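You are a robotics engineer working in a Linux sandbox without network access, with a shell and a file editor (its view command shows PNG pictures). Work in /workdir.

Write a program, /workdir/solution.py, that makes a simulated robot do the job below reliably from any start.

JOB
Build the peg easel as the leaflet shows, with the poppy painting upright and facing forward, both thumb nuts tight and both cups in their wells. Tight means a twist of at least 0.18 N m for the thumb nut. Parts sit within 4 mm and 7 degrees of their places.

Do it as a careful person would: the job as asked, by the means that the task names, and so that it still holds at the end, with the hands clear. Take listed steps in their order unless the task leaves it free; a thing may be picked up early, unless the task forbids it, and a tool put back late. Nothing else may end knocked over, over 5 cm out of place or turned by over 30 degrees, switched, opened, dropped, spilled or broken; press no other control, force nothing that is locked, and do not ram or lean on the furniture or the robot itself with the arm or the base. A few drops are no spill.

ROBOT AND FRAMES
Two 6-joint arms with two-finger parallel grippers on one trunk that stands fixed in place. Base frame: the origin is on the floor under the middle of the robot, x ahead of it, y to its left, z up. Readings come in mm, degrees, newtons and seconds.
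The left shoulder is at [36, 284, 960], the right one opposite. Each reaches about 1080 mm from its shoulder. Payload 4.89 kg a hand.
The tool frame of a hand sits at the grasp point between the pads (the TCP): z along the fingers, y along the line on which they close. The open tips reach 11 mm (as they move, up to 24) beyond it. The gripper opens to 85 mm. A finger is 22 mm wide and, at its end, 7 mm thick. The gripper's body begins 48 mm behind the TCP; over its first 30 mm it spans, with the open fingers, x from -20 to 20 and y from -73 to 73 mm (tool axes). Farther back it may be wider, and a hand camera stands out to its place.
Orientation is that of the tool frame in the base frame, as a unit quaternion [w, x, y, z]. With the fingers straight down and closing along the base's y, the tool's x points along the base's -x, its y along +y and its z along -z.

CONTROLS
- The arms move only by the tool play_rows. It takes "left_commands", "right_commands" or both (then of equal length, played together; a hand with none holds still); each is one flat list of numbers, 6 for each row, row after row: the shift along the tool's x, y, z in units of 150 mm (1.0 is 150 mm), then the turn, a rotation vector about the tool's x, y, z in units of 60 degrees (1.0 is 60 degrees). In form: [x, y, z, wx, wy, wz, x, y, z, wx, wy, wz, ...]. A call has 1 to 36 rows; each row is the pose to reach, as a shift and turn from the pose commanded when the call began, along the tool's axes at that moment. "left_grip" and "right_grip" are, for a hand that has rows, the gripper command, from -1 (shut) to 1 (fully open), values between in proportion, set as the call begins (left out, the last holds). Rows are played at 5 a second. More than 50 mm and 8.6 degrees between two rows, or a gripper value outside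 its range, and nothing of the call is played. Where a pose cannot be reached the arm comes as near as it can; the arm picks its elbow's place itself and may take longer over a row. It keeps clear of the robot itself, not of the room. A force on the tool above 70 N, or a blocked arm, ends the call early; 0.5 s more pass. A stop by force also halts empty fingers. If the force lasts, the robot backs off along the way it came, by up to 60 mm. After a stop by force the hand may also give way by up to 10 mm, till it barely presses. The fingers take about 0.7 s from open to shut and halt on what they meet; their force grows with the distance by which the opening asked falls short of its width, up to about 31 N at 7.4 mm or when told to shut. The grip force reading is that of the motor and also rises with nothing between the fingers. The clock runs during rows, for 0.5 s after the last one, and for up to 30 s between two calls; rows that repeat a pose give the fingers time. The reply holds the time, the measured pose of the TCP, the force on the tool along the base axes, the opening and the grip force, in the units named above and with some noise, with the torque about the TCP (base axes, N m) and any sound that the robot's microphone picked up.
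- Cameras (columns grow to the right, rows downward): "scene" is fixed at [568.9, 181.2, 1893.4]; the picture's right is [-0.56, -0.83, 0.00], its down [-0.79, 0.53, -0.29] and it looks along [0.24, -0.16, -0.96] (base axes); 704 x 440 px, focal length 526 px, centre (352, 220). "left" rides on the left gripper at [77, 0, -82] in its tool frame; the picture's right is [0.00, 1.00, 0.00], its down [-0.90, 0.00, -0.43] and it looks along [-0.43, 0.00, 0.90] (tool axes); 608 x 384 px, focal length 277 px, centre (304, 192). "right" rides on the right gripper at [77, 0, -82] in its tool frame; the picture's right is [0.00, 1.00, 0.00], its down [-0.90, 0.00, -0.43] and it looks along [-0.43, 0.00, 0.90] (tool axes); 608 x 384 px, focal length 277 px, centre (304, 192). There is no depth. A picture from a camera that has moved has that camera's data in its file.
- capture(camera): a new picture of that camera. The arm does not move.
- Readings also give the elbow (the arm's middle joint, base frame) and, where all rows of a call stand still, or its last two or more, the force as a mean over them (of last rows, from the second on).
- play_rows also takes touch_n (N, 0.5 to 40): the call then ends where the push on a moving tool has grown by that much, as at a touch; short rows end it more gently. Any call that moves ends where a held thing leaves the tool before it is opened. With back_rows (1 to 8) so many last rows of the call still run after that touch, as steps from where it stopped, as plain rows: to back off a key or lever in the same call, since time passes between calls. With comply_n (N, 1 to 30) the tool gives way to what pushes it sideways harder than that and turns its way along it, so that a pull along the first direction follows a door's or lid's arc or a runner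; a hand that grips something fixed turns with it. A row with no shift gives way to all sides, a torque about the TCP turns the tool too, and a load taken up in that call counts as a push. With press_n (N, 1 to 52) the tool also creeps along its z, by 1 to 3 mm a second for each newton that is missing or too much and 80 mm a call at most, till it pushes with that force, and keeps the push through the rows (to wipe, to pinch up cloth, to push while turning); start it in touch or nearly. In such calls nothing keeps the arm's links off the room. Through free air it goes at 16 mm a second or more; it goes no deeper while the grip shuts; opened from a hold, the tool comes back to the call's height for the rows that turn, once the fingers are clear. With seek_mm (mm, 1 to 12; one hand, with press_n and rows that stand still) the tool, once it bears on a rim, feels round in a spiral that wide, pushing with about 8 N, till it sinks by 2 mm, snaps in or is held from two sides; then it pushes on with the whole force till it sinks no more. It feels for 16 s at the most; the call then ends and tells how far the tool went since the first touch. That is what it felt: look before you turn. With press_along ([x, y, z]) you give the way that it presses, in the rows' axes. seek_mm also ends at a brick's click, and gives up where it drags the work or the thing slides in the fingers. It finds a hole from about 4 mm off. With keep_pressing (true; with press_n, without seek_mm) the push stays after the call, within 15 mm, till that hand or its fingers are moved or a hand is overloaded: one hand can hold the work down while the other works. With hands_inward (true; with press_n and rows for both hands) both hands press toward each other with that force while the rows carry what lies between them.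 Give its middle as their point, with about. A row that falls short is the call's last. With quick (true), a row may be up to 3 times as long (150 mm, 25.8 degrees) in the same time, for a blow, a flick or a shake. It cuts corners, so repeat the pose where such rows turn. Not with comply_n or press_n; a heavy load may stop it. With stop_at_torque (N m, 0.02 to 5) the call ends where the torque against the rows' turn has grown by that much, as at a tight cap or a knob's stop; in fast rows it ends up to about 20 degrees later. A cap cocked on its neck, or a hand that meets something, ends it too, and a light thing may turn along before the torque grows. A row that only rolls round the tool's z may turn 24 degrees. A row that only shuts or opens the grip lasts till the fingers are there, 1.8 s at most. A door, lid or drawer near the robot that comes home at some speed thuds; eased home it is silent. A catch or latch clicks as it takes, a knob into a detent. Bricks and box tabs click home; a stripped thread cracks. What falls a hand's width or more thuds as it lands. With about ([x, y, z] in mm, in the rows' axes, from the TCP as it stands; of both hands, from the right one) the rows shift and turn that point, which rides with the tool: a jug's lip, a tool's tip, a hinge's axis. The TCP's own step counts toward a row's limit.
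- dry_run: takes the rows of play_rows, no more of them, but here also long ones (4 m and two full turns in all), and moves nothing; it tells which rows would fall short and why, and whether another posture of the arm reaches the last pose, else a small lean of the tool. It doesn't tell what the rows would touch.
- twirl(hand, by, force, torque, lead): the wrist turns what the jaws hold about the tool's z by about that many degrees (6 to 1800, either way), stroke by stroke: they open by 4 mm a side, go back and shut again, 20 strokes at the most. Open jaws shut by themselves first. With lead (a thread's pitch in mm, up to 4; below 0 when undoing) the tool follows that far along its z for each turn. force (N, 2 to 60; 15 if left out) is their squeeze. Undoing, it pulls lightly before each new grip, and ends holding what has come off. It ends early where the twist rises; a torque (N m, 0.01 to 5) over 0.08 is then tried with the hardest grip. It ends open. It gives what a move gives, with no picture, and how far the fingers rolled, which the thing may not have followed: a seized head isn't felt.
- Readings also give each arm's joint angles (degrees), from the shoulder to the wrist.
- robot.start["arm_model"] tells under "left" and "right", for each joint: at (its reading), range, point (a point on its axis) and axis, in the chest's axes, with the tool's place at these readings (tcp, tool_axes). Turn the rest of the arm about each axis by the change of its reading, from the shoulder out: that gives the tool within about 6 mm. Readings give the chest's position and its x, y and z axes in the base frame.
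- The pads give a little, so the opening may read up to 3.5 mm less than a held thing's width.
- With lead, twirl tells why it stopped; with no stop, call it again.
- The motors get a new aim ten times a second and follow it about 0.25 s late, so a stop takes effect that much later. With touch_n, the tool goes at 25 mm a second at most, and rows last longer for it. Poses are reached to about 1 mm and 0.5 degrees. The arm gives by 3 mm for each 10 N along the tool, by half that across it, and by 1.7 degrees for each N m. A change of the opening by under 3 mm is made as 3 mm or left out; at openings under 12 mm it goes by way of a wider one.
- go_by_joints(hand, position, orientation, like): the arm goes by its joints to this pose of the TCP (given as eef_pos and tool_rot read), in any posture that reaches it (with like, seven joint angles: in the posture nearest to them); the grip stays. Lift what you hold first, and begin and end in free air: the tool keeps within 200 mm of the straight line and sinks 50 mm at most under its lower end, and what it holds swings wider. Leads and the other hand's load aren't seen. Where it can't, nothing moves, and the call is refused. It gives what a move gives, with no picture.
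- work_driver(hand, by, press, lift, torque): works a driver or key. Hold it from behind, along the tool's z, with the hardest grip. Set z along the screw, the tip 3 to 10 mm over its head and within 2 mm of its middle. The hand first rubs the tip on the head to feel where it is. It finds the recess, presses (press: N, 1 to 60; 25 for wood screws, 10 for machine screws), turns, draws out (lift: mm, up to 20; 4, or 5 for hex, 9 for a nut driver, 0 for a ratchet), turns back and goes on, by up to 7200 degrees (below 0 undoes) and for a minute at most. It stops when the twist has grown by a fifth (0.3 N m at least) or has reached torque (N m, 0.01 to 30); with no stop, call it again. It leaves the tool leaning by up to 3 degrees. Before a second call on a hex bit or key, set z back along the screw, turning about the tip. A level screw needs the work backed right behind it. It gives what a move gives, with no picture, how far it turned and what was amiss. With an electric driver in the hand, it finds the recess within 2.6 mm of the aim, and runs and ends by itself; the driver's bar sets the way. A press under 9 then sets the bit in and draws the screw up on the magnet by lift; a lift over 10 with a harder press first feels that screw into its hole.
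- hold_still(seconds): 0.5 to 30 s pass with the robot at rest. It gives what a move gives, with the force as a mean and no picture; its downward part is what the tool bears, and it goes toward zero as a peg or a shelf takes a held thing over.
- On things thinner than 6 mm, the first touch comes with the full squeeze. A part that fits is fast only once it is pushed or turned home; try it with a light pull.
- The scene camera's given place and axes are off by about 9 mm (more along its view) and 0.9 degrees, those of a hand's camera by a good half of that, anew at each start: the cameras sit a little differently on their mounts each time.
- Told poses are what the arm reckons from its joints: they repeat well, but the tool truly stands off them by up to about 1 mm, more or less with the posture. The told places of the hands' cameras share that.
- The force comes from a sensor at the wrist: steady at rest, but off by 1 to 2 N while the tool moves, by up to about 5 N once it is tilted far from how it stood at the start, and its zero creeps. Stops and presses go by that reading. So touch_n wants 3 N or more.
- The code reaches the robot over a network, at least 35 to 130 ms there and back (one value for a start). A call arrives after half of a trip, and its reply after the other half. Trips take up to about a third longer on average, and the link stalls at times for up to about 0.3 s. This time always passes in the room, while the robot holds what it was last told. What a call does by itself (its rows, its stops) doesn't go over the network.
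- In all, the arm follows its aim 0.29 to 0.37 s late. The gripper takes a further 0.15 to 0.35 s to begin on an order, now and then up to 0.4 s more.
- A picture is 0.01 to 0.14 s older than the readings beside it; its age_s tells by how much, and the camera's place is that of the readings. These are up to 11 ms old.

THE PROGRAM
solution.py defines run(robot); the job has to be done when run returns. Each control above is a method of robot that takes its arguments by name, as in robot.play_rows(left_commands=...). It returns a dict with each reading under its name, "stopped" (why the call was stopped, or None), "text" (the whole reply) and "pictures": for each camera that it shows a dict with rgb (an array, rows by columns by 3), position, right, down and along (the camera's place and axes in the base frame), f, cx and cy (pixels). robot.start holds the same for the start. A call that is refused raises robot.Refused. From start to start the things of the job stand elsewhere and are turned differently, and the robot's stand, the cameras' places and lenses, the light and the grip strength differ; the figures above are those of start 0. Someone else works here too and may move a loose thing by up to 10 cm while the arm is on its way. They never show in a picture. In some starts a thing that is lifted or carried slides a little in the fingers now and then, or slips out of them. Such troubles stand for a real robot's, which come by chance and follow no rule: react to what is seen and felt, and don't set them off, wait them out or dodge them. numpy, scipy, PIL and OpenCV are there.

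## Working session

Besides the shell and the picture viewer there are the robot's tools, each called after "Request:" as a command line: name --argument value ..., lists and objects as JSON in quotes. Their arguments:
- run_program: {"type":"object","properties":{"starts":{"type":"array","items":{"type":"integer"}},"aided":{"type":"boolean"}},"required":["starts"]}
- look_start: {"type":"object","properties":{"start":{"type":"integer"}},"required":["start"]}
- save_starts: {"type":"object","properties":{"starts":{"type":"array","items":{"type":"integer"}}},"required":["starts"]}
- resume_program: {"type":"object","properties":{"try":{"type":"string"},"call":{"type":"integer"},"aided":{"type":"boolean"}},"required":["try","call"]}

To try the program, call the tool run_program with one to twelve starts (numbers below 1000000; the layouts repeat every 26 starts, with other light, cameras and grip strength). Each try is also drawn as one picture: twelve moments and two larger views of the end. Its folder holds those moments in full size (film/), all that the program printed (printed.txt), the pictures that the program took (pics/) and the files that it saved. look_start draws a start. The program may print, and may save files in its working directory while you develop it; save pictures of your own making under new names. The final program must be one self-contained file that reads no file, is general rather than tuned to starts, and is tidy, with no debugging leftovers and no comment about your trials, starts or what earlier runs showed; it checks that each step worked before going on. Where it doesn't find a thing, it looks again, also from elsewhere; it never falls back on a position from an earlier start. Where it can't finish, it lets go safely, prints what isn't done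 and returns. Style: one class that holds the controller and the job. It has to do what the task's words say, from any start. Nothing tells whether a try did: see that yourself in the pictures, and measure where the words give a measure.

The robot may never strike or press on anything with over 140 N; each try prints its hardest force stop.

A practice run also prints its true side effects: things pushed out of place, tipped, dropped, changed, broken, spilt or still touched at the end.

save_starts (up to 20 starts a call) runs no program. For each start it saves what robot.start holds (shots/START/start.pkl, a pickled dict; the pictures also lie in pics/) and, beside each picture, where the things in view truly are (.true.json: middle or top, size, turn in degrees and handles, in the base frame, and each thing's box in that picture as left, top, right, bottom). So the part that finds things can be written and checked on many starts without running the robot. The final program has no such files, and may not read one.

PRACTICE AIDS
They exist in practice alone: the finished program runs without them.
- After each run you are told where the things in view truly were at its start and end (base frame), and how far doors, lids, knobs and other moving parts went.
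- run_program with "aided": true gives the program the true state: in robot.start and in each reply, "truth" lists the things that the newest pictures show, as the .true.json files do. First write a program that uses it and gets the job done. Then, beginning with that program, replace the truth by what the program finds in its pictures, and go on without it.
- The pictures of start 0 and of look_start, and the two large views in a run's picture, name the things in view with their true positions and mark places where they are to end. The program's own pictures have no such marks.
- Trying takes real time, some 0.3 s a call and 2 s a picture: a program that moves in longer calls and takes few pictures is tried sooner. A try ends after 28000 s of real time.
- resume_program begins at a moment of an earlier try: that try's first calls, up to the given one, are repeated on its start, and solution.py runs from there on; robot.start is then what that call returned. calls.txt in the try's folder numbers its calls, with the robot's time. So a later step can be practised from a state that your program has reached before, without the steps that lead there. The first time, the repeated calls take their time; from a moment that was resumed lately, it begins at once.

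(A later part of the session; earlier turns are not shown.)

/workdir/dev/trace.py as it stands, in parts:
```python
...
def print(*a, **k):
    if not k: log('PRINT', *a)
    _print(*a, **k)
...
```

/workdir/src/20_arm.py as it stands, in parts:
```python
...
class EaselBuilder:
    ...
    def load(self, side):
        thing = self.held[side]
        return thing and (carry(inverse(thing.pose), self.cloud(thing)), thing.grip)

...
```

View /workdir/runs/063_start5011/film.png

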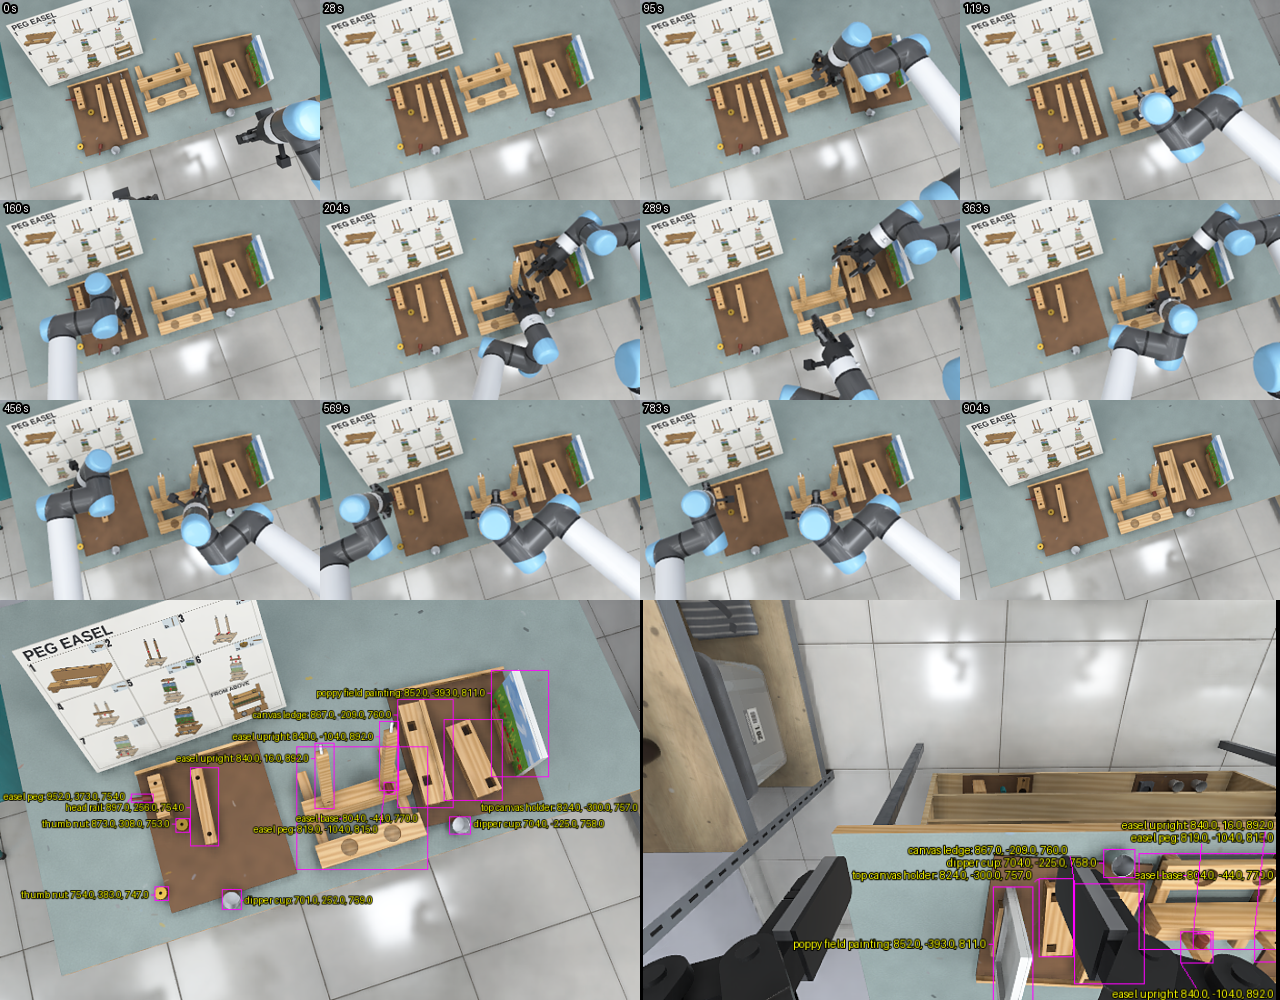

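```bash
cd /workdir; ls runs/063_start5011 runs/063_start5011/pics | head -120 | tr '\n' ' '; echo; sed -n 225,290p runs/063_start5011/calls.txt | cut -c1-260
```

```text
runs/063_start5011: calls.txt film film.png pics printed.txt solution.py  runs/063_start5011/pics: 000_left.json 000_left.png 000_right.json 000_right.png 000_scene.json 000_scene.png 004_left.json 004_left.png 006_left.json 006_left.png 009_left.json 009_left.png 011_left.json 011_left.png 015_left.json 015_left.png 017_left.json 017_left.png 021_right.json 021_right.png 024_right.json 024_right.png 026_right.json 026_right.png 029_right.json 029_right.png 033_right.json 033_right.png 035_right.json 035_right.png 038_right.json 038_right.png 042_right.json 042_right.png 049_right.json 049_right.png 064_right.json 064_right.png 066_right.json 066_right.png 069_left.json 069_left.png 072_left.json 072_left.png 080_left.json 080_left.png 086_left.json 086_left.png 089_left.json 089_left.png 092_left.json 092_left.png 093_right.json 093_right.png 101_left.json 101_left.png 102_right.json 102_right.png 106_left.json 106_left.png 107_right.json 107_right.png 110_left.json 110_left.png 111_right.json 111_right.png 114_left.json 114_left.png 115_right.json 115_right.png 117_left.json 117_left.png 118_right.json 118_right.png 121_left.json 121_left.png 122_right.json 122_right.png 128_right.json 128_right.png 131_right.json 131_right.png 135_left.json 135_left.png 137_left.json 137_left.png 142_left.json 142_left.png 147_left.json 147_left.png 151_left.json 151_left.png 153_left.json 153_left.png 154_right.json 154_right.png 158_left.json 158_left.png 159_right.json 159_right.png 163_left.json 163_left.png 164_right.json 164_right.png 166_left.json 166_left.png 167_right.json 167_right.png 174_left.json 174_left.png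 177_left.json 
225 473.8 s play_rows
226 475.4 s play_rows
227 475.5 s capture
228 476.8 s play_rows
229 478.9 s play_rows
230 480.3 s play_rows
231 484.5 s play_rows
232 488.7 s play_rows
233 491.1 s play_rows
234 495.4 s play_rows
235 495.5 s capture
236 500.4 s play_rows
237 500.4 s capture
238 509.8 s play_rows
239 511.8 s play_rows
240 511.9 s capture
241 516.2 s play_rows
242 516.3 s capture
243 520.5 s play_rows
244 522.7 s play_rows
245 522.8 s capture
246 530.8 s play_rows
247 534.9 s play_rows
248 536.5 s play_rows
249 536.6 s capture
250 537.9 s play_rows
251 540.0 s play_rows
252 541.5 s play_rows
253 545.7 s play_rows
254 550.0 s play_rows
255 551.3 s play_rows
256 555.6 s play_rows
257 555.7 s capture
258 560.5 s play_rows
259 560.5 s capture
260 569.2 s play_rows
261 571.2 s play_rows
262 571.3 s capture
263 575.7 s play_rows
264 575.8 s capture
265 579.9 s play_rows
266 582.1 s play_rows
267 582.2 s capture
268 590.2 s play_rows
269 594.2 s play_rows
270 595.9 s play_rows
271 596.0 s capture
272 597.4 s play_rows
273 599.5 s play_rows
274 600.9 s play_rows
275 605.1 s play_rows
276 606.1 s play_rows
277 610.4 s play_rows
278 611.7 s play_rows
279 616.1 s play_rows
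280 616.2 s capture
281 620.9 s play_rows
282 621.0 s capture
283 630.5 s play_rows
284 632.4 s play_rows
285 632.5 s capture
286 636.9 s play_rows
287 637.0 s capture
288 641.3 s play_rows
289 643.5 s play_rows
290 643.5 s capture
```

```bash
cd /workdir; ls runs/063_start5011/pics/*.png | sed 's/.*\///' | tr '\n' ' ' | cut -c600-; python3 - <<'E'
import cv2,numpy as np
fs=['240_left','242_left','245_left','249_left','271_left','222_left']
import os
ims=[cv2.imread(f'runs/063_start5011/pics/{f}.png') for f in fs if os.path.exists(f'runs/063_start5011/pics/{f}.png')]
while len(ims)<6: ims.append(np.zeros_like(ims[0]))
cv2.imwrite('tmp/v.png',np.vstack([np.hstack(ims[0:2]),np.hstack(ims[2:4]),np.hstack(ims[4:6])]))
E
```

```text
eft.png 151_left.png 153_left.png 154_right.png 158_left.png 159_right.png 163_left.png 164_right.png 166_left.png 167_right.png 174_left.png 177_left.png 180_left.png 182_left.png 184_left.png 189_left.png 194_left.png 198_left.png 201_left.png 202_right.png 206_left.png 207_right.png 211_left.png 212_right.png 215_left.png 216_right.png 218_left.png 219_right.png 221_left.png 222_right.png 226_right.png 230_right.png 244_right.png 250_right.png 253_left.png 256_left.png 259_left.png 263_left.png 272_right.png 274_right.png 278_left.png 280_left.png 283_left.png 287_left.png 296_right.png 298_right.png 302_left.png 304_left.png 307_left.png 311_left.png 321_right.png 323_right.png 327_left.png 329_left.png 332_left.png 336_left.png 346_right.png 348_right.png 351_left.png 353_left.png 357_left.png 361_left.png 370_right.png 373_right.png 376_left.png 378_left.png 381_left.png 385_left.png 394_right.png 396_right.png 399_left.png 401_left.png 404_left.png 408_left.png 418_right.png 420_right.png 423_left.png 426_left.png 428_left.png 431_left.png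 Traceback (most recent call last):
  File "<stdin>", line 5, in <module>
IndexError: list index out of range
```

View /workdir/tmp/v.png

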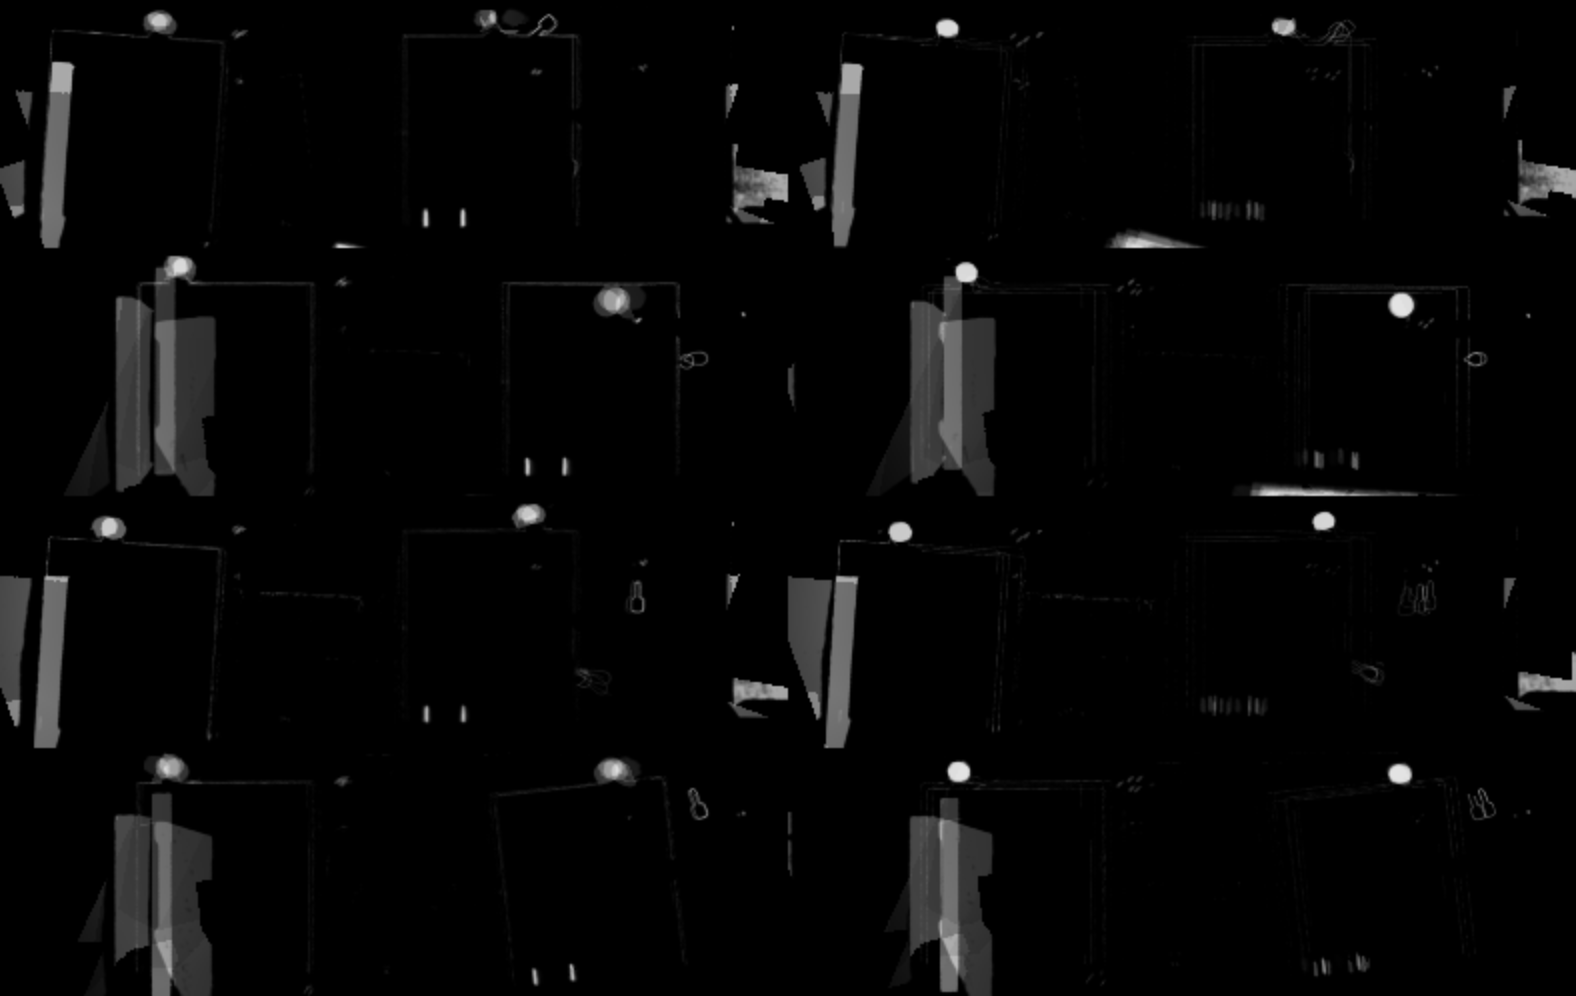

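```bash
cd /workdir; sed -n 60,442p src/10_head.py
```

```text
def unit(vectors):
    vectors = np.asarray(vectors, float)
    return vectors / np.maximum(length(vectors), 1e-9)[..., None]


def frame(origin, z, y):
    """The pose at origin with this z axis, and its y axis as near to y as can be."""
    pose = np.eye(4)
    z = unit(z)
    x = unit(np.cross(y, z))
    pose[:3] = np.c_[x, np.cross(z, x), z, origin]
    return pose


def angle(a, b):
    return np.degrees(np.arccos(np.clip(unit(a) @ unit(b), -1, 1)))


def apart(a, b):
    """Distance and angle between two poses."""
    step = untwist(inverse(a) @ b)
    return length(step[:3]), length(step[3:])


DOWN = turn("y", 180)


# ---------------------------------------------------------------- solids

def box(low, high, place=EYE):
    low, high = np.array(low, float), np.array(high, float)
    return place @ shift(*(low + high) / 2), (high - low) / 2


def rod(bottom, top, radius, place=EYE):
    return place @ shift(z=(bottom + top) / 2), np.array([radius, radius, (top - bottom) / 2])


def dots(points):
    """Points as balls: rows of centre and radius."""
    return np.c_[points, np.zeros(len(points))]


def ring(radius, count):
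    """Points, tangents and outward normals of a circle about z."""
    a = (np.arange(count) + 0.5) * 2 * np.pi / count
    out = np.c_[np.cos(a), np.sin(a), 0 * a]
    return out * radius, np.cross(UP, out), out


def round_hole(place, diameter):
    points, tangents, out = ring(diameter / 2, 12 if diameter < 20 else 28)
    return carry(place, points), tangents @ place[:3, :3].T, -out @ place[:3, :3].T, place[:3, 2]


def square_hole(place, width, depth):
    points, tangents = [], []
    for quarter, (half, off) in enumerate([(width / 2, depth / 2), (depth / 2, width / 2)] * 2):
        side = place @ turn("z", 90 * quarter)
        points.append(carry(side, [[t * half, -off, 0] for t in (-0.7, -0.25, 0.25, 0.7)]))
        tangents.append(np.tile(side[:3, 0], (4, 1)))
    points, tangents = np.vstack(points), np.vstack(tangents)
    return points, tangents, np.cross(place[:3, 2], tangents), place[:3, 2]


def box_edges(place, half):
    """Rows of point, tangent, both face normals and both face widths along the edges of a box."""
    rows = []
    for k in range(3):
        i, j = (k + 1) % 3, (k + 2) % 3
        count = int(np.clip(half[k] / 2, 3, 44))
        for a, b in ((-1, -1), (-1, 1), (1, -1), (1, 1)):
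            for t in (np.arange(count) + 0.5) / count * 2 - 1:
                point = np.zeros(3)
                point[[k, i, j]] = t * (half[k] - 1), a * half[i], b * half[j]
                rows.append(np.r_[carry(place, point), place[:3, k], a * place[:3, i], b * place[:3, j],
                                  2 * half[j], 2 * half[i]])
    return np.array(rows)


def rod_edges(place, half, eye):
    """The same rows for the rims of a rod and for its sides as seen from eye."""
    radius, height = half[0], half[2]
    points, tangents, out = ring(radius, 24 if radius > 5 else 8)
    sizes = np.tile([2 * height, 2 * radius], (len(out), 1))
    rows = [np.c_[points + s * height * UP, tangents, out, 0 * out + s * UP, sizes] for s in (-1, 1)]
    eye = carry(inverse(place), eye)
    if length(eye[:2]) > radius * 1.05:
        for s in (-1, 1):
            a = np.arctan2(eye[1], eye[0]) + s * np.arccos(radius / length(eye[:2]))
            side = np.array([np.cos(a), np.sin(a), 0])
            to_eye = unit(eye * [1, 1, 0] - radius * side)
            rows += [np.r_[radius * side + z * UP, UP, side + to_eye, side - to_eye, 99, 99][None]
                     for z in np.linspace(1.5 - height, height - 1.5, int(0.8 * height)) if height > 2.5]
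    rows = np.vstack(rows)
    rows[:, :12] = (rows[:, :12].reshape(-1, 4, 3) @ place[:3, :3].T).reshape(-1, 12)
    rows[:, :3] += place[:3, 3]
    return rows


def crossing(points, eye, place, half, is_rod=False):
    """At which shares of their way to eye the points enter a solid and leave it."""
    back = inverse(place)
    start = carry(back, points)
    way = carry(back, eye) - start
    way[np.abs(way) < 1e-9] = 1e-9
    a, b = (-half - start) / way, (half - start) / way
    enter, leave = np.minimum(a, b).max(1), np.maximum(a, b).min(1)
    if is_rod:
        square = (way[:, :2] ** 2).sum(1)
        middle = -(start[:, :2] * way[:, :2]).sum(1) / square
        chord = np.sqrt(np.maximum(middle ** 2 - ((start[:, :2] ** 2).sum(1) - half[0] ** 2) / square, 0))
        enter, leave = np.maximum(enter, middle - chord), np.minimum(leave, middle + chord)
    return np.maximum(enter, 0), np.minimum(leave, 1)


def hidden(points, eye, place, half, is_rod=False):
    """Which points the solid hides from eye."""
    return np.less(*crossing(points, eye, place, half - 0.25, is_rod))


def gleaming(points, eye, up):
    """Which points are hidden by a cup where it looks grey: in its mouth and where it mirrors what is above."""
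    enter, leave = crossing(points, eye, *CUP.solids[0])
    surface, sight = points + leave[:, None] * (eye - points), unit(points - eye)
    normals = np.where(np.abs(surface[:, 2:] - 15) > 14.9, UP, unit(surface * [1, 1, 0]))
    mirrored = sight - 2 * (sight * normals).sum(1)[:, None] * normals
    return (enter < leave) & ((surface[:, 2] > 29.9) | ((mirrored * up).sum(1) > 0))


def distances(points, place, half, is_rod=False):
    """Distances from a solid's surface, negative inside."""
    local = np.abs((points - place[:3, 3]) @ place[:3, :3])
    over = np.stack([length(local[..., :2]) - half[0], local[..., 2] - half[2]], -1) if is_rod else local - half
    return length(np.maximum(over, 0)) + np.minimum(over.max(-1), 0)


def resting(attitude, cloud, middle):
    """The pose in this attitude that has middle over the origin and the lowest point of cloud at height 0."""
    return shift(*-carry(attitude, middle)[:2], -carry(attitude, cloud)[:, 2].min()) @ attitude


def shape(name, boxes=(), rods=(), holes=(), rests=(EYE,), lays=(), twins=(EYE,), colour="wood", enough=0.68):
    """A model: its solids, the edges that a picture shows, how it may be found lying (best first), how else
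    it can be laid and its equivalent poses."""
    edges, cloud = [np.zeros((0, 14))], []
    for k, (place, half) in enumerate(boxes):
        rows = box_edges(place, half)
        for other in list(boxes[:k]) + list(boxes[k + 1:]):
            rows = rows[distances(rows[:, :3], *other) > 0.3]
        edges.append(rows)
        cloud += [rows[::3, :3], carry(place, half * (np.indices((2, 2, 2)).reshape(3, -1).T * 2 - 1))]
    for place, half in rods:
        cloud += [carry(place, ring(half[0], 12)[0] + z * half[2] * UP) for z in (-1, 0, 1)]
    cloud = np.vstack(cloud)
    middle = (cloud.min(0) + cloud.max(0)) / 2
    rests, lays = ([resting(attitude, cloud, middle) for attitude in group] for group in (rests, [rests[0], *lays]))
    return Record(name=name, boxes=boxes, rods=rods, holes=holes, edges=np.vstack(edges), cloud=cloud, middle=middle,
                  radius=length(cloud - middle).max(), rests=rests, lays=lays, twins=twins, colour=colour,
                  round=not boxes, solids=[(*s, False) for s in boxes] + [(*s, True) for s in rods], grasps=[],
                  enough=enough)


def outline(model, eye, focal):
    """Points, tangents, outward directions and kinds (0 crease, 1 silhouette, 2 hole) of the visible edges."""
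    rows = np.vstack([model.edges] + [rod_edges(place, half, eye) for place, half in model.rods])
    is_open = model is CUP and unit(eye - 30 * UP)[2] > 0.3
    rows = rows[rows[:, 2] < 23] if is_open else rows
    sight = eye - rows[:, :3]
    facing = np.c_[(sight * rows[:, 6:9]).sum(1), (sight * rows[:, 9:12]).sum(1)]
    pixels = focal * facing * rows[:, 12:] / (sight ** 2).sum(1)[:, None]
    seen = (facing > 0).any(1) & ~((facing > 0).all(1) & (pixels.min(1) < 2.5))
    rows, facing = rows[seen], facing[seen]
    parts = [(rows[:, :3], rows[:, 3:6], rows[:, 6:9] + rows[:, 9:12], 1 - (facing > 0).all(1))]
    for points, tangents, out, normal in model.holes:
        if unit(eye - points[0]) @ normal > 0.3:
            parts.append((points, tangents, out, np.full(len(points), 2)))
    points, tangents, out, kinds = (np.concatenate(p) for p in zip(*parts))
    seen = ~np.any([hidden(points, eye, *solid) for solid in model.solids], axis=0)
    if model is CUP:
        points[kinds < 2, :2] *= 0.962 + 0.0028 * points[kinds < 2, 2:]
    if is_open:
        floor, along, outward = ring(15.45, 28)
        inside = length((floor + (eye - floor) * 29 / (eye[2] - 1))[:, :2]) < 14.5
        seen = np.r_[seen & ((kinds == 2) | (inside.sum() < 9)), inside]
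        parts = (points, tangents, out, kinds), (floor + UP, along, outward, np.zeros(len(floor), int))
        points, tangents, out, kinds = (np.concatenate(p) for p in zip(*parts))
    return points[seen], tangents[seen], out[seen], kinds[seen]


# ---------------------------------------------------------------- the hand

LENS = frame([76.6, 0, -81.6], [-0.4302, 0, 0.9027], [-0.9027, 0, -0.4302])
SIGHT = frame([0, 0, 12], [0, 0, 12] - LENS[:3, 3], [0, 1, 0])
COMPLIANCE = np.array([0.15, 0.15, 0.3])


def tip(gap):
    """How far the fingertips reach beyond the TCP at this opening."""
    return np.sqrt(57.15 ** 2 - (gap / 2 - 6) ** 2) - 33.15


@lru_cache(maxsize=None)
def hand_balls(gap):
    """Rows of centre and radius of balls that fill the hand, in the tool frame."""
    y, z = gap / 2, tip(gap)
    knuckle = -68 - 20 * (gap / 85) ** 2
    finger = [(x, y + 3.5, z - d, 3.5) for x in (-7.5, 0, 7.5) for d in (3.5, 11, 19, 27, 34)]
    finger += [(x, y + t, z, 0) for x in (-11, 11) for t in (0, 7)]
    finger += [(x, y + 7.5, z - d, 6) for x in (-5, 5) for d in (13, 23, 33)]
    finger += [(x, y + 10, z - 48, 11) for x in (-9, 9)] + [(x, y / 2 + 11, z / 2 - 65, 11) for x in (-9, 9)]
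    finger += [(0, y + 23, z - 52, 13), (0, y / 2 + 40, (z - 52 + knuckle) / 2, 14), (0, 56, knuckle, 14),
               (0, 13, -68, 21), (0, 22, -88, 22), (84, 7, -98, 19)]
    finger = np.array(finger, float)
    body = [(0, 0, -d, 42) for d in (122, 148, 175, 205)] + [(0, 0, -242, 64), (0, 0, -265, 62),
                                                             (-44, 0, -102, 25), (55, 0, -115, 10)]
    return np.vstack([finger, finger * [1, -1, 1, 1], body])


def span(gap):
    """Points in the space between the fingers, in the tool frame."""
    return np.array([(0, y * gap, tip(gap) - d) for y in (-0.3, -0.1, 0.1, 0.3) for d in (6, 22, 38)])


# Shares of the shoulder, the elbow and the wrist's three corners in a ball's centre, and its radius.
ARM_BALLS = np.array([(1 - t, t, -1, 1, 0, 100) for t in (0.3, 0.5, 0.7, 0.85, 1)]
                     + [(0, 1 - t, t, 0, 0, min(102 - 48 * t, 92)) for t in np.linspace(0, 1, 10)]
                     + [(0, 0, 1 - t, t, 0, 66) for t in (-0.2, 0.3, 0.65, 1)]
                     + [(0, 0, 0, 1 - t, t, 64) for t in (-0.25, 0.5)])


def finger_mask(gap, lens, picture):
    """Where a hand's picture shows its own fingers."""
    y, z = gap / 2, tip(gap)
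    pieces = [[(11.5, y - 0.3, z + 0.5), (11.5, y + 8, z + 0.5), (11.5, y - 0.3, z - 38), (11.5, y + 8, z - 38)],
              [(11, y + 2, z - 6), (11, y + 14, z - 6), (11, y + 2, z - 45), (11, y + 16, z - 45)],
              [(20, y + 1, z - 38), (20, y + 18, z - 38), (20, 2, -70), (20, 22, -70)],
              [(15, y + 8, z - 38), (15, y + 33, z - 43), (15, 70, -72), (15, y + 8, z - 60)]]
    mask = np.zeros(picture.rgb.shape[:2], np.uint8)
    for piece in pieces:
        corners = np.vstack([piece, np.array(piece) * [-1, 1, 1]])
        for side in (1, -1):
            pixels = project(picture, lens, corners * [1, side, 1])[0]
            cv2.fillConvexPoly(mask, cv2.convexHull(np.int32(np.round(pixels))), 1)
    return mask


def pinch(point, tilt, width, place=EYE, cost=0.0):
    """Both grasps whose fingertips end at point, closing along y and leaning by tilt from -z, in the axes of place."""
    tool = place @ shift(*point) @ turn("y", 180 + tilt) @ shift(z=-tip(width))
    return [Record(pose=tool @ turn("z", roll), width=width, cost=cost) for roll in (0, 180)]


def pinches(place, width, depth, spots, tilts):
    """Grasps on a bar along place's x whose top is at place; spots and tilts map values to their costs."""
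    grasps = []
    for spot, spot_cost in spots.items():
        for tilt, tilt_cost in tilts.items():
            sin = np.sin(np.radians(tilt))
            point = [spot - min(depth, 20) / 2 * sin, 0, 11 * abs(sin) - depth]
            grasps += pinch(point, tilt, width, place, spot_cost + tilt_cost)
    return grasps


def leaning(*tilts, each=0.03):
    return {sign * tilt: each * tilt for tilt in tilts for sign in (1, -1)}


# ---------------------------------------------------------------- the kit

LEAN = 12.0
MAST = shift(0, 14.6, 55) @ turn("x", -LEAN)
FOOTPRINT = np.array([110.0, 103.0, 300.0])
SOCKET_DEPTH = 36.0
UPRIGHT_DEPTH, PEG_HEAD = 16.0, 17.4
BOARD_THICKNESS = 6.0
TABLE_COLOUR = np.array([163.0, 177.0, 173.0])
THREAD_LENGTH, THREAD_PITCH = 7.0, 1.0
NUT_TORQUES = 0.27, 0.24, 0.22
PEG_OPENING, NUT_OPENING, LEDGE_OPENING = 13, 34, 68
STROKE = 167.0
EASY_REACH, FULL_REACH = 800.0, 830.0
STEEP, LEVEL = (45, 60, 72), (65, 80, 90)
ALL_ROUND = [turn("z", a) for a in range(0, 360, 15)]
ON_END = [turn("y", 90), turn("y", -90)]

BASE = shape(
    "base",
    [box((-110, -19, -44.5), (110, 19, 0), MAST), box((-110, -102.5, 16), (110, -54.5, 30))]
    + [box((x - 10.6, -102, 0), (x + 10.6, 102, 16)) for x in (-89.8, 89.8)],
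    holes=[square_hole(MAST @ shift(x), 20.7, 16.6) for x in (-60, 60)]
    + [round_hole(shift(x, -78.5, 30), 34.6) for x in (-45, 45)])
UPRIGHT = shape(
    "upright", [box((-10, -8, 0), (10, 8, 240))], [rod(240, 270, 2.5)],
    [round_hole(turn("x", 90 * s) @ shift(0, 56 * s, 8), 7) for s in (1, -1)],
    rests=[turn("x", -90), turn("y", 90)], lays=[turn("y", 90)], twins=[EYE, turn("z", 180)])
LEDGE = shape(
    "ledge", [box((-110, -27, 0), (110, 27, 20)), box((-110, -27, 20), (110, -17.5, 29))],
    holes=[square_hole(shift(x, 11, z) @ turn("x", a), 20.7, 16.6) for x in (-60, 60) for z, a in ((20, 0), (0, 180))],
    rests=[EYE, turn("x", 169), turn("x", 90), turn("x", -90)], lays=ON_END)
HOLDER = shape(
    "holder", [box((-80, -27, 9), (80, 27, 23)), box((-80, -27, 0), (80, -19.5, 9)), box((-80, 20, 0), (80, 27, 9))],
    holes=[square_hole(shift(x, 11, z) @ turn("x", a), 20.7, 16.6) for x in (-60, 60) for z, a in ((23, 0), (9, 180))],
    rests=[turn("x", a) for a in (0, 180, 90, -90)], lays=ON_END)
RAIL = shape(
    "rail", [box((-80, -12, 0), (80, 12, 16))],
    holes=[round_hole(shift(x, 0, z) @ turn("x", a), 8.6) for x in (-60, 60) for z, a in ((16, 0), (0, 180))],
    rests=[EYE, turn("x", 90)], lays=ON_END, twins=[EYE, turn("z", 180)])
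PAINTING = shape("painting", [box((-90, -8, 0), (90, 8, 130))], colour="canvas", enough=0.35)
PEG = shape("peg", rods=[rod(0, PEG_HEAD, 7.7), rod(-23.5, 0, 2.7), rod(-26, -23.5, 1.7)],
            rests=[turn("y", 90), EYE, turn("y", 180)], twins=ALL_ROUND, colour="red", enough=0.5)
NUT = shape("nut", rods=[rod(5, 14, 12.7), rod(0, 5, 7.7)],
            holes=[round_hole(shift(z=14), 6), round_hole(turn("x", 180), 7.8)],
            rests=[EYE, turn("y", 40), turn("y", 90), turn("y", 180)], lays=[turn("y", 90)], twins=ALL_ROUND,
            colour="brass", enough=0.48)
CUP = shape("cup", rods=[rod(0, 30, 16.6)], holes=[round_hole(shift(z=30), 34.1)],
            rests=[EYE, turn("y", 20), turn("y", 90)], lays=[turn("y", 90)], twins=ALL_ROUND, colour="metal",
            enough=0.55)
BLOCK = shape("peg block", [box((-40.5, -13, 0), (40.5, 13, 30))],
              holes=[round_hole(shift(x, 0, 30), 7) for x in (-27, 27)], enough=0.6)
RACK = shape("rack", [box((-60, y - 6, 0), (60, y + 6, 20)) for y in (-15, 15)])
BOARD = shape("parts board", [box((-150, -130, 0), (150, 130, BOARD_THICKNESS)),
                              box((140, -130, BOARD_THICKNESS), (150, 130, 18))], colour="board", enough=0.58)
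STOCK = [(BASE, 1), (BOARD, 2), (LEDGE, 1), (HOLDER, 1), (PAINTING, 1), (UPRIGHT, 2), (RAIL, 1), (BLOCK, 1),
         (CUP, 2), (NUT, 2), (PEG, 2)]

BASE.grasps = (pinches(MAST, 38, 30, {0: 0}, leaning(0, 15, 30))
               + pinches(shift(0, -78.5, 30), 48, 20, {0: 1}, leaning(0, 15, 30, 45)))
UPRIGHT.grasps = pinches(frame([0, -8, 0], [0, -1, 0], [-1, 0, 0]), 20, 13.5,
                         {65: 0, 80: 0.3, 100: 0.8, 120: 1.5}, leaning(0, 8, 18, 30, each=0.02))
UPRIGHT.grasps += pinches(frame([10, 0, 0], [1, 0, 0], [0, -1, 0]), 16, 16,
                          {80: 2, 110: 2.5}, leaning(0, 20, 40, each=0.02))
for end in (1, -1):
    LEDGE.grasps += pinches(shift(z=20), 54, 17.5, {95 * end: 0}, {end * t: 0.01 * t for t in (20, 30, 40)})
LEDGE.grasps += pinches(shift(z=20), 54, 17.5, {0: 0}, leaning(0, 20))
HOLDER.grasps = pinches(shift(z=23), 54, 20, {0: 0, -15: 0.5, 15: 0.5}, leaning(0, 10, 20, 30))
RAIL.grasps = pinches(shift(z=16), 24, 13.5, {0: 0, -20: 0.5, 20: 0.5}, leaning(0, 15, 30))
for bar, faces in (
        (LEDGE, [(0, 20, 0, 54, 17), (0, 0, 180, 54, 16), (-27, 14.5, 90, 29, 20), (27, 10, -90, 20, 20)]),
        (HOLDER, [(0, 23, 0, 54, 20), (0, 0, 180, 54, 20), (-27, 11.5, 90, 23, 20), (27, 11.5, -90, 23, 20)]),
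        (RAIL, [(0, 16, 0, 24, 13.5), (-12, 8, 90, 16, 20)])):
    for (y, z, roll, width, depth), end in product(faces, (1, -1)):
        bar.grasps += pinches(shift(0, y, z) @ turn("x", roll), width, depth,
                              {end * (bar.cloud[:, 0].max() - 25): 4}, {end * 45: 0})
PAINTING.grasps = pinches(shift(z=130), 16, 17, {0: 0, -15: 0.5, 15: 0.5}, leaning(0, 10, 20, 30))
for tilt in (0, 20, 40, 55, 65, 80):
    PEG.grasps += pinch([min(11 * np.cos(np.radians(tilt)) - 6, 0.5) * (tilt > 45) - 2 * (25 < tilt < 45), 0, 3.5],
                        tilt, 16, cost=0.015 * tilt)
for off, depth in product((0, -5, 5), (6, 4)):
    PEG.grasps += pinch([off, -4, -depth], 0, 44, turn("x", 90), cost=5 - depth / 2)
for (spot, width), tilt in product(((9, 16), (3, 16), (-3, 16), (-13, 5.4)), (70, 90, 110)):
    PEG.grasps += pinch([11 * abs(np.cos(np.radians(tilt))) - 5.5, 0, spot], tilt, width, cost=3 - spot / 15)
PEG.grasps += pinch([-3, 0, 8], 130, 16, cost=3)
NUT.grasps = pinch([0, 0, 3], 0, 26) + pinch([-8, 0, 9], 90, 26, cost=2) + pinch([0, 0, 11.5], 180, 26, cost=2)
for tilt, point in ((25, [-3, 0, 7.2]), (45, [-3, 0, 10.3]), (55, [-3, 0, 11.5]), (135, [-3, 0, 4])):
    NUT.grasps += pinch(point, tilt, 26, cost=1)
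NUT_GRASP = pinch([0, 0, 5], 0, 26)[0].pose
for tilt in (0, 10, 20, 35, 50):
    sin = np.sin(np.radians(tilt))
    CUP.grasps += pinch([-8 * sin, 0, 14 + 8 * sin], tilt, 34, cost=0.03 * tilt)
for tilt, point in ((40, [-5, 0, 12]), (90, [-7, 0, 15]), (130, [-6, 0, 13]), (140, [-5, 0, 14]), (180, [0, 0, 16])):
    CUP.grasps += pinch(point, tilt, 34, cost=2)


# ---------------------------------------------------------------- pictures

def project(picture, lens, points):
    """Pixels and depths of points, seen from the pose lens."""
    local = (np.asarray(points, float) - lens[:3, 3]) @ lens[:3, :3]
    return picture.centre + picture.f * local[..., :2] / np.maximum(local[..., 2:], 1), local[..., 2]


def balanced(rgb, gains):
    """A picture with its colours scaled; burnt-out red or blue is made up from the other two."""
    image = np.float32(rgb * gains)
    guess = image[..., 1:2] ** 1.5 / np.sqrt(image[..., ::-1] + 1)
    return np.minimum(np.where(rgb > 250, np.maximum(image, guess), image), 255)


def sample(image, pixels):
    pixels = np.float32(pixels)
    return cv2.remap(image, pixels[..., 0], pixels[..., 1], cv2.INTER_CUBIC, borderMode=cv2.BORDER_REPLICATE)
```

```bash
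cd /workdir; python3 - <<'E'
import cv2,numpy as np,json
fs=['253_left','256_left','259_left','263_left','287_left','431_left']
ims=[cv2.imread(f'runs/063_start5011/pics/{f}.png') for f in fs]
for f in fs:
    s=json.load(open(f'runs/063_start5011/pics/{f}.json')); print(f,np.round(s['position']),np.round(s['along'],2),np.round(s['down'],2))
cv2.imwrite('tmp/v1.png',np.vstack([np.hstack(ims[0:2]),np.hstack(ims[2:4]),np.hstack(ims[4:6])]))
E
```

```text
253_left [899. 450. 911.] [ 0.29 -0.5  -0.82] [-0.08 -0.86  0.5 ]
256_left [1014.  303.  906.] [-0.44  0.37 -0.82] [-0.87 -0.4   0.29]
259_left [869. 329. 906.] [ 0.54  0.2  -0.82] [ 0.68 -0.68  0.29]
263_left [891. 276. 898.] [ 0.33  0.5  -0.8 ] [0.05 0.84 0.55]
287_left [889. 276. 896.] [ 0.34  0.51 -0.79] [0.05 0.83 0.55]
431_left [960. 406. 928.] [-0.05 -0.22 -0.97] [-0.22 -0.95  0.23]
```

View /workdir/tmp/v1.png

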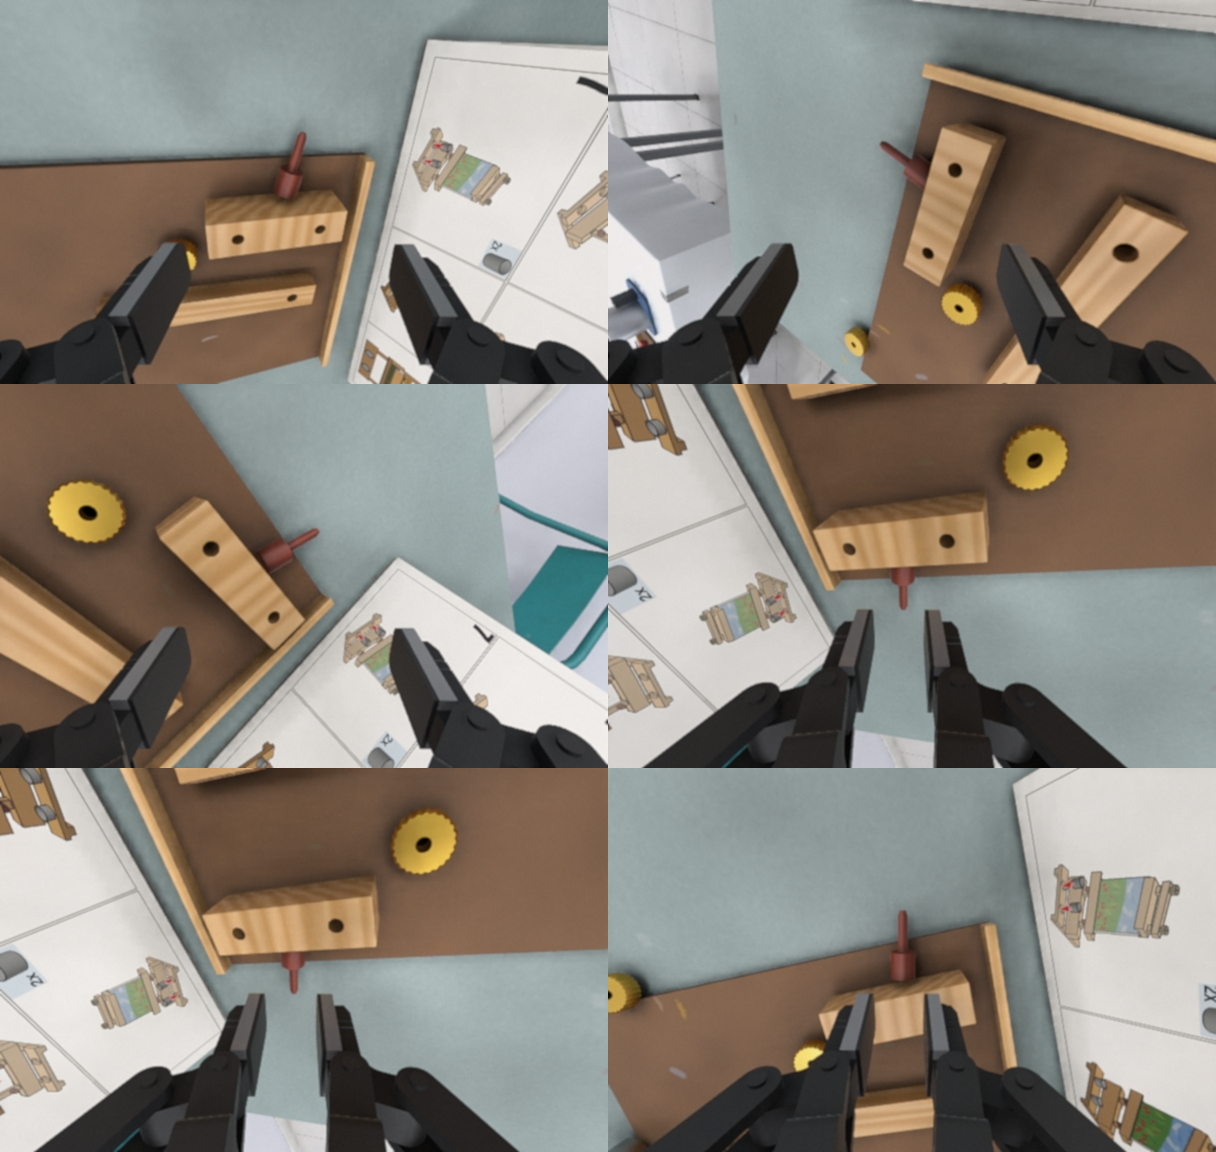

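```bash
cd /workdir; cat src/40_find.py
```

```text
    # ------------------------------------------------------------ finding things

    def new_thing(self, model, pose):
        return Record(model=model, pose=pose, grip=None, seat=None)

    def all_of(self, model):
        return [thing for thing in self.things if thing.model is model]

    def is_held(self, thing):
        return any(thing is held for held in self.held.values())

    def middle(self, thing):
        return carry(self.where(thing), thing.model.middle)

    def from_above(self, picture, name, grid, height):
        """A layer of a picture as seen from straight above at this height, and how well it is seen."""
        lens = self.lens(picture)
        points = np.dstack([*grid, np.full(grid[0].shape, height)])
        pixels, depth = project(picture, lens, points)
        size = np.array(picture.rgb.shape[1::-1])
        u, v = np.int32(np.clip(pixels, 0, size - 1)).transpose(2, 0, 1)
        known = (depth > 30) & ((pixels > 2) & (pixels < size - 3)).all(-1)
        for mask in ("fingers", "backdrop") if name == "metal" else ("fingers",):
            known &= self.layer(picture, mask)[v, u] == 0
        weight = known * np.clip((lens[2, 3] - height) / length(points - lens[:3, 3]) - 0.45, 0, 0.4)
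        return sample(cv2.GaussianBlur(self.layer(picture, name), (0, 0), 0.8), pixels), np.float32(weight)

    def grid(self, window, cell):
        (x0, y0), (x1, y1) = window
        return np.meshgrid(np.arange(x0, x1, cell), np.arange(y0, y1, cell), indexing="ij")

    def slopes_from_above(self, pictures, colour, grid, height):
        """The mean direction of the edges at a height; doubled angles for colours of no fixed contrast."""
        total, weights = 0, 0.15
        for picture in pictures:
            image, weight = self.from_above(picture, colour, grid, height)
            slope = np.gradient(cv2.GaussianBlur(image, (0, 0), 0.7))
            slope = slope[0] + 1j * slope[1]
            slope /= np.abs(slope) + 10
            total = total + (slope ** 2 if colour == "canvas" else -slope) * weight
            weights = weights + weight
        return np.complex64(total / weights)

    def outline_guesses(self, model, rest, pictures, window, count):
        """Poses at which a model's outline from above suits the pictures."""
        cell = 3.0
        pad = int(model.radius / cell) + 3
        grid = self.grid(np.array(window) + [[-pad * cell], [pad * cell]], cell)
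        points, _, out, kinds = outline(model, carry(inverse(rest), [0, 0, 9000]), 1e5)
        points, out = carry(rest, points), unit(out @ rest[:3, :3].T * [1, 1, 0])
        keep = (kinds > 0) & (length(out) > 0.5) & (points[:, 2] > 3)
        keep &= (kinds == 2) | (np.arange(len(kinds)) % 3 == 0)
        spots, normals = (a[keep, 0] + 1j * a[keep, 1] for a in (points, out))
        floor = self.table.height + (0 if model is BASE or model is BOARD else 4)
        levels = floor + 8 * np.round(points[keep, 2] / 8 + 0.01)
        slopes = {level: self.slopes_from_above(pictures, model.colour, grid, level) for level in set(levels)}
        rows, columns = np.array(grid[0].shape) - 2 * pad
        power = 2 if model.colour == "canvas" else 1
        found = []
        for yaw in range(0, 360, 3):
            rotation = np.exp(1j * np.radians(yaw))
            score = np.zeros((rows, columns), np.complex64)
            for spot, normal, level in zip(spots * rotation / cell, (normals * rotation) ** -power, levels):
                i, j = round(spot.real) + pad, round(spot.imag) + pad
                score += slopes[level][i:i + rows, j:j + columns] * np.complex64(normal)
            score = np.ascontiguousarray(score.real)
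            cells = np.argwhere(score >= cv2.dilate(score, np.ones((7, 7), np.uint8)))
            for i, j in cells[np.argsort(-score[tuple(cells.T)])[:4 * count]]:
                found.append((score[i, j], grid[0][i + pad, j + pad], grid[1][i + pad, j + pad], yaw))
        chosen = []
        for _, x, y, yaw in sorted(found, reverse=True)[:60 * count]:
            pose = shift(x, y, floor) @ turn("z", yaw) @ rest
            same = [c for c in chosen if length(carry(c, model.middle) - carry(pose, model.middle)) < 15]
            if len(chosen) < count and len(same) < 3 and all(apart(pose, c)[1] > 50 for c in same):
                if not self.crowded(self.new_thing(model, pose)):
                    chosen.append(pose)
        return chosen

    def rays(self, pictures, thing):
        """Sight lines through a thing and its surroundings, with how much of the thing's colour each one shows."""
        model = thing.model
        disc = np.indices((27, 27, 1)).reshape(3, -1).T / 13 - [1, 1, 0]
        disc = disc[length(disc) <= 1] * (model.radius + 5)
        rows = [np.zeros((0, 8))]
        for view, picture in enumerate(pictures):
            lens, pose = self.lens(picture), self.pose_in(picture, thing)
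            middle = carry(pose, model.middle)
            points = carry(frame(middle, middle - lens[:3, 3], lens[:3, 1]), disc)
            points = points[self.in_sight(picture, points + 6 * unit(lens[:3, 3] - points), thing, border=1)]
            if model is CUP and len(points):
                points = points[self.shown_at(picture, "backdrop", points) < 0.5]
            if len(points) > 40 and length(middle - lens[:3, 3]) < 460:
                tints = np.clip(self.shown_at(picture, model.colour, points), 0, 1)
                since = self.where(thing) @ inverse(pose)
                eyes = np.tile(np.r_[carry(since, lens[:3, 3]), view], (len(points), 1))
                rows.append(np.c_[carry(since, points), eyes, tints])
        rows = np.vstack(rows)
        return Record(points=rows[:, :3], eyes=rows[:, 3:6], views=rows[:, 6], tints=rows[:, 7])

    def covered(self, rays, model, pose):
        """Which sight lines would show the colour of a model at pose."""
        back = inverse(pose)
        ends, eyes = carry(back, 2 * rays.points - rays.eyes), carry(back, rays.eyes)
        if model is CUP:
            return gleaming(ends, eyes, back[:3, 2])
        return np.any([hidden(ends, eyes, place, half + 0.5, True) for place, half in model.rods], axis=0)

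    def overlap(self, rays, model, pose):
        """How well the silhouettes of a model at pose and its colour cover each other, from 0 to 1."""
        covered = self.covered(rays, model, pose)
        return covered @ rays.tints / (np.maximum(covered, rays.tints).sum() + 10)

    def centred(self, rays, model, pose):
        """The pose shifted so that the model's silhouettes are centred on the patches of its colour."""
        covered, stiffness, pull = self.covered(rays, model, pose), np.eye(3), np.zeros(3)
        for view in np.unique(rays.views):
            seen, meant = rays.tints * (rays.views == view), covered * (rays.views == view)
            if min(seen.sum(), meant.sum()) > 5:
                sight = unit(seen @ (rays.points - rays.eyes))
                across = seen.sum() * (np.eye(3) - np.outer(sight, sight))
                stiffness += across
                pull += across @ ((seen / seen.sum() - meant / meant.sum()) @ rays.points)
        return shift(*np.linalg.solve(stiffness, pull)) @ pose

    def spots(self, colour, pictures, window, count):
        """Points at which the pictures agree on a patch of a colour; on the easel they may lie at any height."""
        grid = self.grid(window, 3.0)
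        on_easel = length(np.dstack(grid) - self.base.pose[:2, 3]) < 140
        tallest = self.cloud(self.base)[:, 2].max() + 20 if on_easel.any() else 0
        heights, votes = np.arange(self.table.height + 12, max(tallest, self.table.height + 60), 21), []
        for level, height in enumerate(heights):
            views = [self.from_above(picture, colour, grid, height) for picture in pictures]
            vote = sum(image * weight for image, weight in views) / (0.2 + sum(weight for _, weight in views))
            votes.append(blobs(cv2.GaussianBlur(vote, (0, 0), 1.8), 10) * (on_easel | (level < 3)))
        score = np.max(votes, axis=0)
        cells = np.argwhere((score >= cv2.dilate(score, np.ones((15, 15), np.uint8))) & (score > 0.05))
        return [np.array([grid[0][i, j], grid[1][i, j], heights[np.argmax([vote[i, j] for vote in votes])]])
                for i, j in cells[np.argsort(-score[tuple(cells.T)])[:count]]]

    def spot_guesses(self, model, pictures, window, count):
        """Poses at which a small coloured part covers spots of its colour."""
        axes = [turn("z", a) @ turn("y", b) for b, step in ((0, 360), (180, 360), (90, 20), (45, 30), (135, 45))
                for a in range(0, 360, step)]
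        into, out, poses = shift(*model.middle), shift(*-model.middle), []
        for spot in self.spots(model.colour, pictures, window, count):
            start = shift(*spot) @ shift(z=-13 * (model is CUP)) @ out
            for _ in range(3):
                rays = self.rays(pictures, self.new_thing(model, start))
                start = self.centred(rays, model, start)
            tries = [self.centred(rays, model, self.centred(rays, model, start @ into @ axis @ out)) for axis in axes]
            poses += [pose for pose in tries[:1] if self.overlap(rays, model, pose) > 0.5]
            for pose in sorted(tries, key=lambda pose: -self.overlap(rays, model, pose))[:4 + 4 * (model is CUP)]:
                best = self.overlap(rays, model, pose)
                for size in np.linspace(1, 0.2, 60 if best > 0.3 else 0):
                    other = pose @ into @ twist(self.random.normal(size=6) * size * [1, 1, 1, 8, 8, 0]) @ out
                    share = self.overlap(rays, model, other)
                    if share > best:
                        best, pose = share, other
                if best > 0.3:
                    poses.append(pose)
        return poses

    def crowded(self, thing):
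        """Whether a thing would lie inside another one."""
        model = thing.model
        points, bulk = carry(thing.pose, 0.8 * model.cloud + 0.2 * model.middle), model.solids[0][0][:3, 3]
        others = [t for t in self.things if t is not thing and (t.model is BOARD) == (model is BOARD)
                  and {t.model.name, model.name} != {PEG.name, BLOCK.name}]
        if any(t.model is model and length(carry(self.where(t), bulk) - carry(thing.pose, bulk)) < 13 for t in others):
            return True
        depth = np.min([distances(points, self.where(t) @ place, half, is_rod)
                        for t in others for place, half, is_rod in t.model.solids] + [np.ones(len(points))], axis=0)
        return (depth < 0).mean() > 0.3 or depth.min() < -6

    def colours_at(self, pictures, thing, points):
        """The colours of those points of a thing that the pictures show."""
        colours = [np.zeros((0, 3))]
        for picture in pictures:
            pose, lens = self.pose_in(picture, thing), self.lens(picture)
            world = carry(pose, points)
            seen = self.in_sight(picture, world, thing)
            seen &= ~np.any([hidden(points, carry(inverse(pose), lens[:3, 3]), *s) for s in thing.model.solids], axis=0)
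            if seen.any():
                colours.append(self.shown_at(picture, "colours", world[seen]))
        return np.vstack(colours)

    def likeness(self, pictures, thing):
        """How well the pictures bear out a thing's pose, from 0 to 1, by its edges and its colours."""
        model = thing.model
        share = self.agreement(pictures, thing)[0]
        if model is PAINTING:
            front, back = (self.colours_at(pictures, thing, np.array(list(product(range(-75, 76, 15), [y], (22, 32)))))
                           @ [0, 1, -1.35] > 0 for y in (-8, 8))
            return share * (0.5 + front.sum() + (~back).sum()) / (1 + len(front) + len(back))
        if model.round and not (model is CUP and self.is_held(thing)):
            pose = self.where(thing)
            overturned = model is CUP and pose[2, 2] < -0.6
            return 0.4 * share + 0.6 * self.overlap(self.rays(pictures, thing), model, pose) - 0.04 * overturned
        return share

    def enough(self, model):
        """The likeness from which a thing counts as seen; it sinks with each search in vain."""
        return (1 - 0.07 * self.doubt) * model.enough

    def settle(self, pictures, thing, rough=False, drifts=()):
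        """Fits the pose of a thing that rests somewhere, and tells its likeness."""
        lean = 20 if thing.model.round else 0.05 if thing.model is BASE or thing.model is BOARD else 3
        rise, before = 0.5 if thing.model is BASE or thing.model is BOARD else 4, self.where(thing)
        self.fit(pictures, [self.freedom(thing, [6, 6, rise, lean, lean, max(lean, 4)]), *drifts],
                 (5, 4, 3, 2, 1.5) if rough else (3, 2, 1.5), slack=5 if rough else 0)
        if thing.model.round and thing.seat is None:
            thing.pose = frame(thing.pose[:3, 3], thing.pose[:3, 2], before[:3, 1])
        return self.likeness(pictures, thing)

    def unstick(self, pictures, thing, likeness):
        """Fits a thing again in case it has caught on the wrong edges: turned over if its ends look alike, and
        from poses nearby if it just falls short."""
        model, start, starts = thing.model, thing.pose, []
        if model is CUP or model is NUT:
            starts += [start @ shift(z=2 * model.middle[2] + extra) @ DOWN for extra in (0, 5)[:1 + (model is NUT)]]
        if 0.7 * model.enough < likeness < model.enough + 0.05:
            starts += [shift(*hop) @ start for hop in ring(5, 6)[0]]
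        tries = [(likeness, 0, start)]
        for thing.pose in starts:
            tries.append((self.settle(pictures, thing), -len(tries), thing.pose))
        likeness, _, thing.pose = max(tries)
        return likeness

    def search(self, model, pictures, window, rests, count=5):
        """Candidates for things of a model, with their likeness, the best first."""
        if model.round:
            poses = self.spot_guesses(model, pictures, window, count)
        else:
            poses = [pose for rest in rests for pose in self.outline_guesses(model, rest, pictures, window, count)]
        things = [self.new_thing(model, pose) for pose in poses]
        found = [[self.settle(pictures, thing, rough=not model.round), thing] for thing in things]
        for rank, pair in enumerate(sorted(found, key=lambda pair: -pair[0])):
            if rank < 3 or model.round and pair[0] > model.enough:
                pair[0] = self.unstick(pictures, pair[1], pair[0])
        return sorted((pair for pair in found if self.is_on_table(pair[1])), key=lambda pair: -pair[0])

    def is_on_table(self, thing):
        lowest = carry(thing.pose, thing.model.cloud)[:, 2].min()
        return lowest > self.table.height - 4 and self.middle(thing)[0] > (self.table.near or 0) - 2
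```

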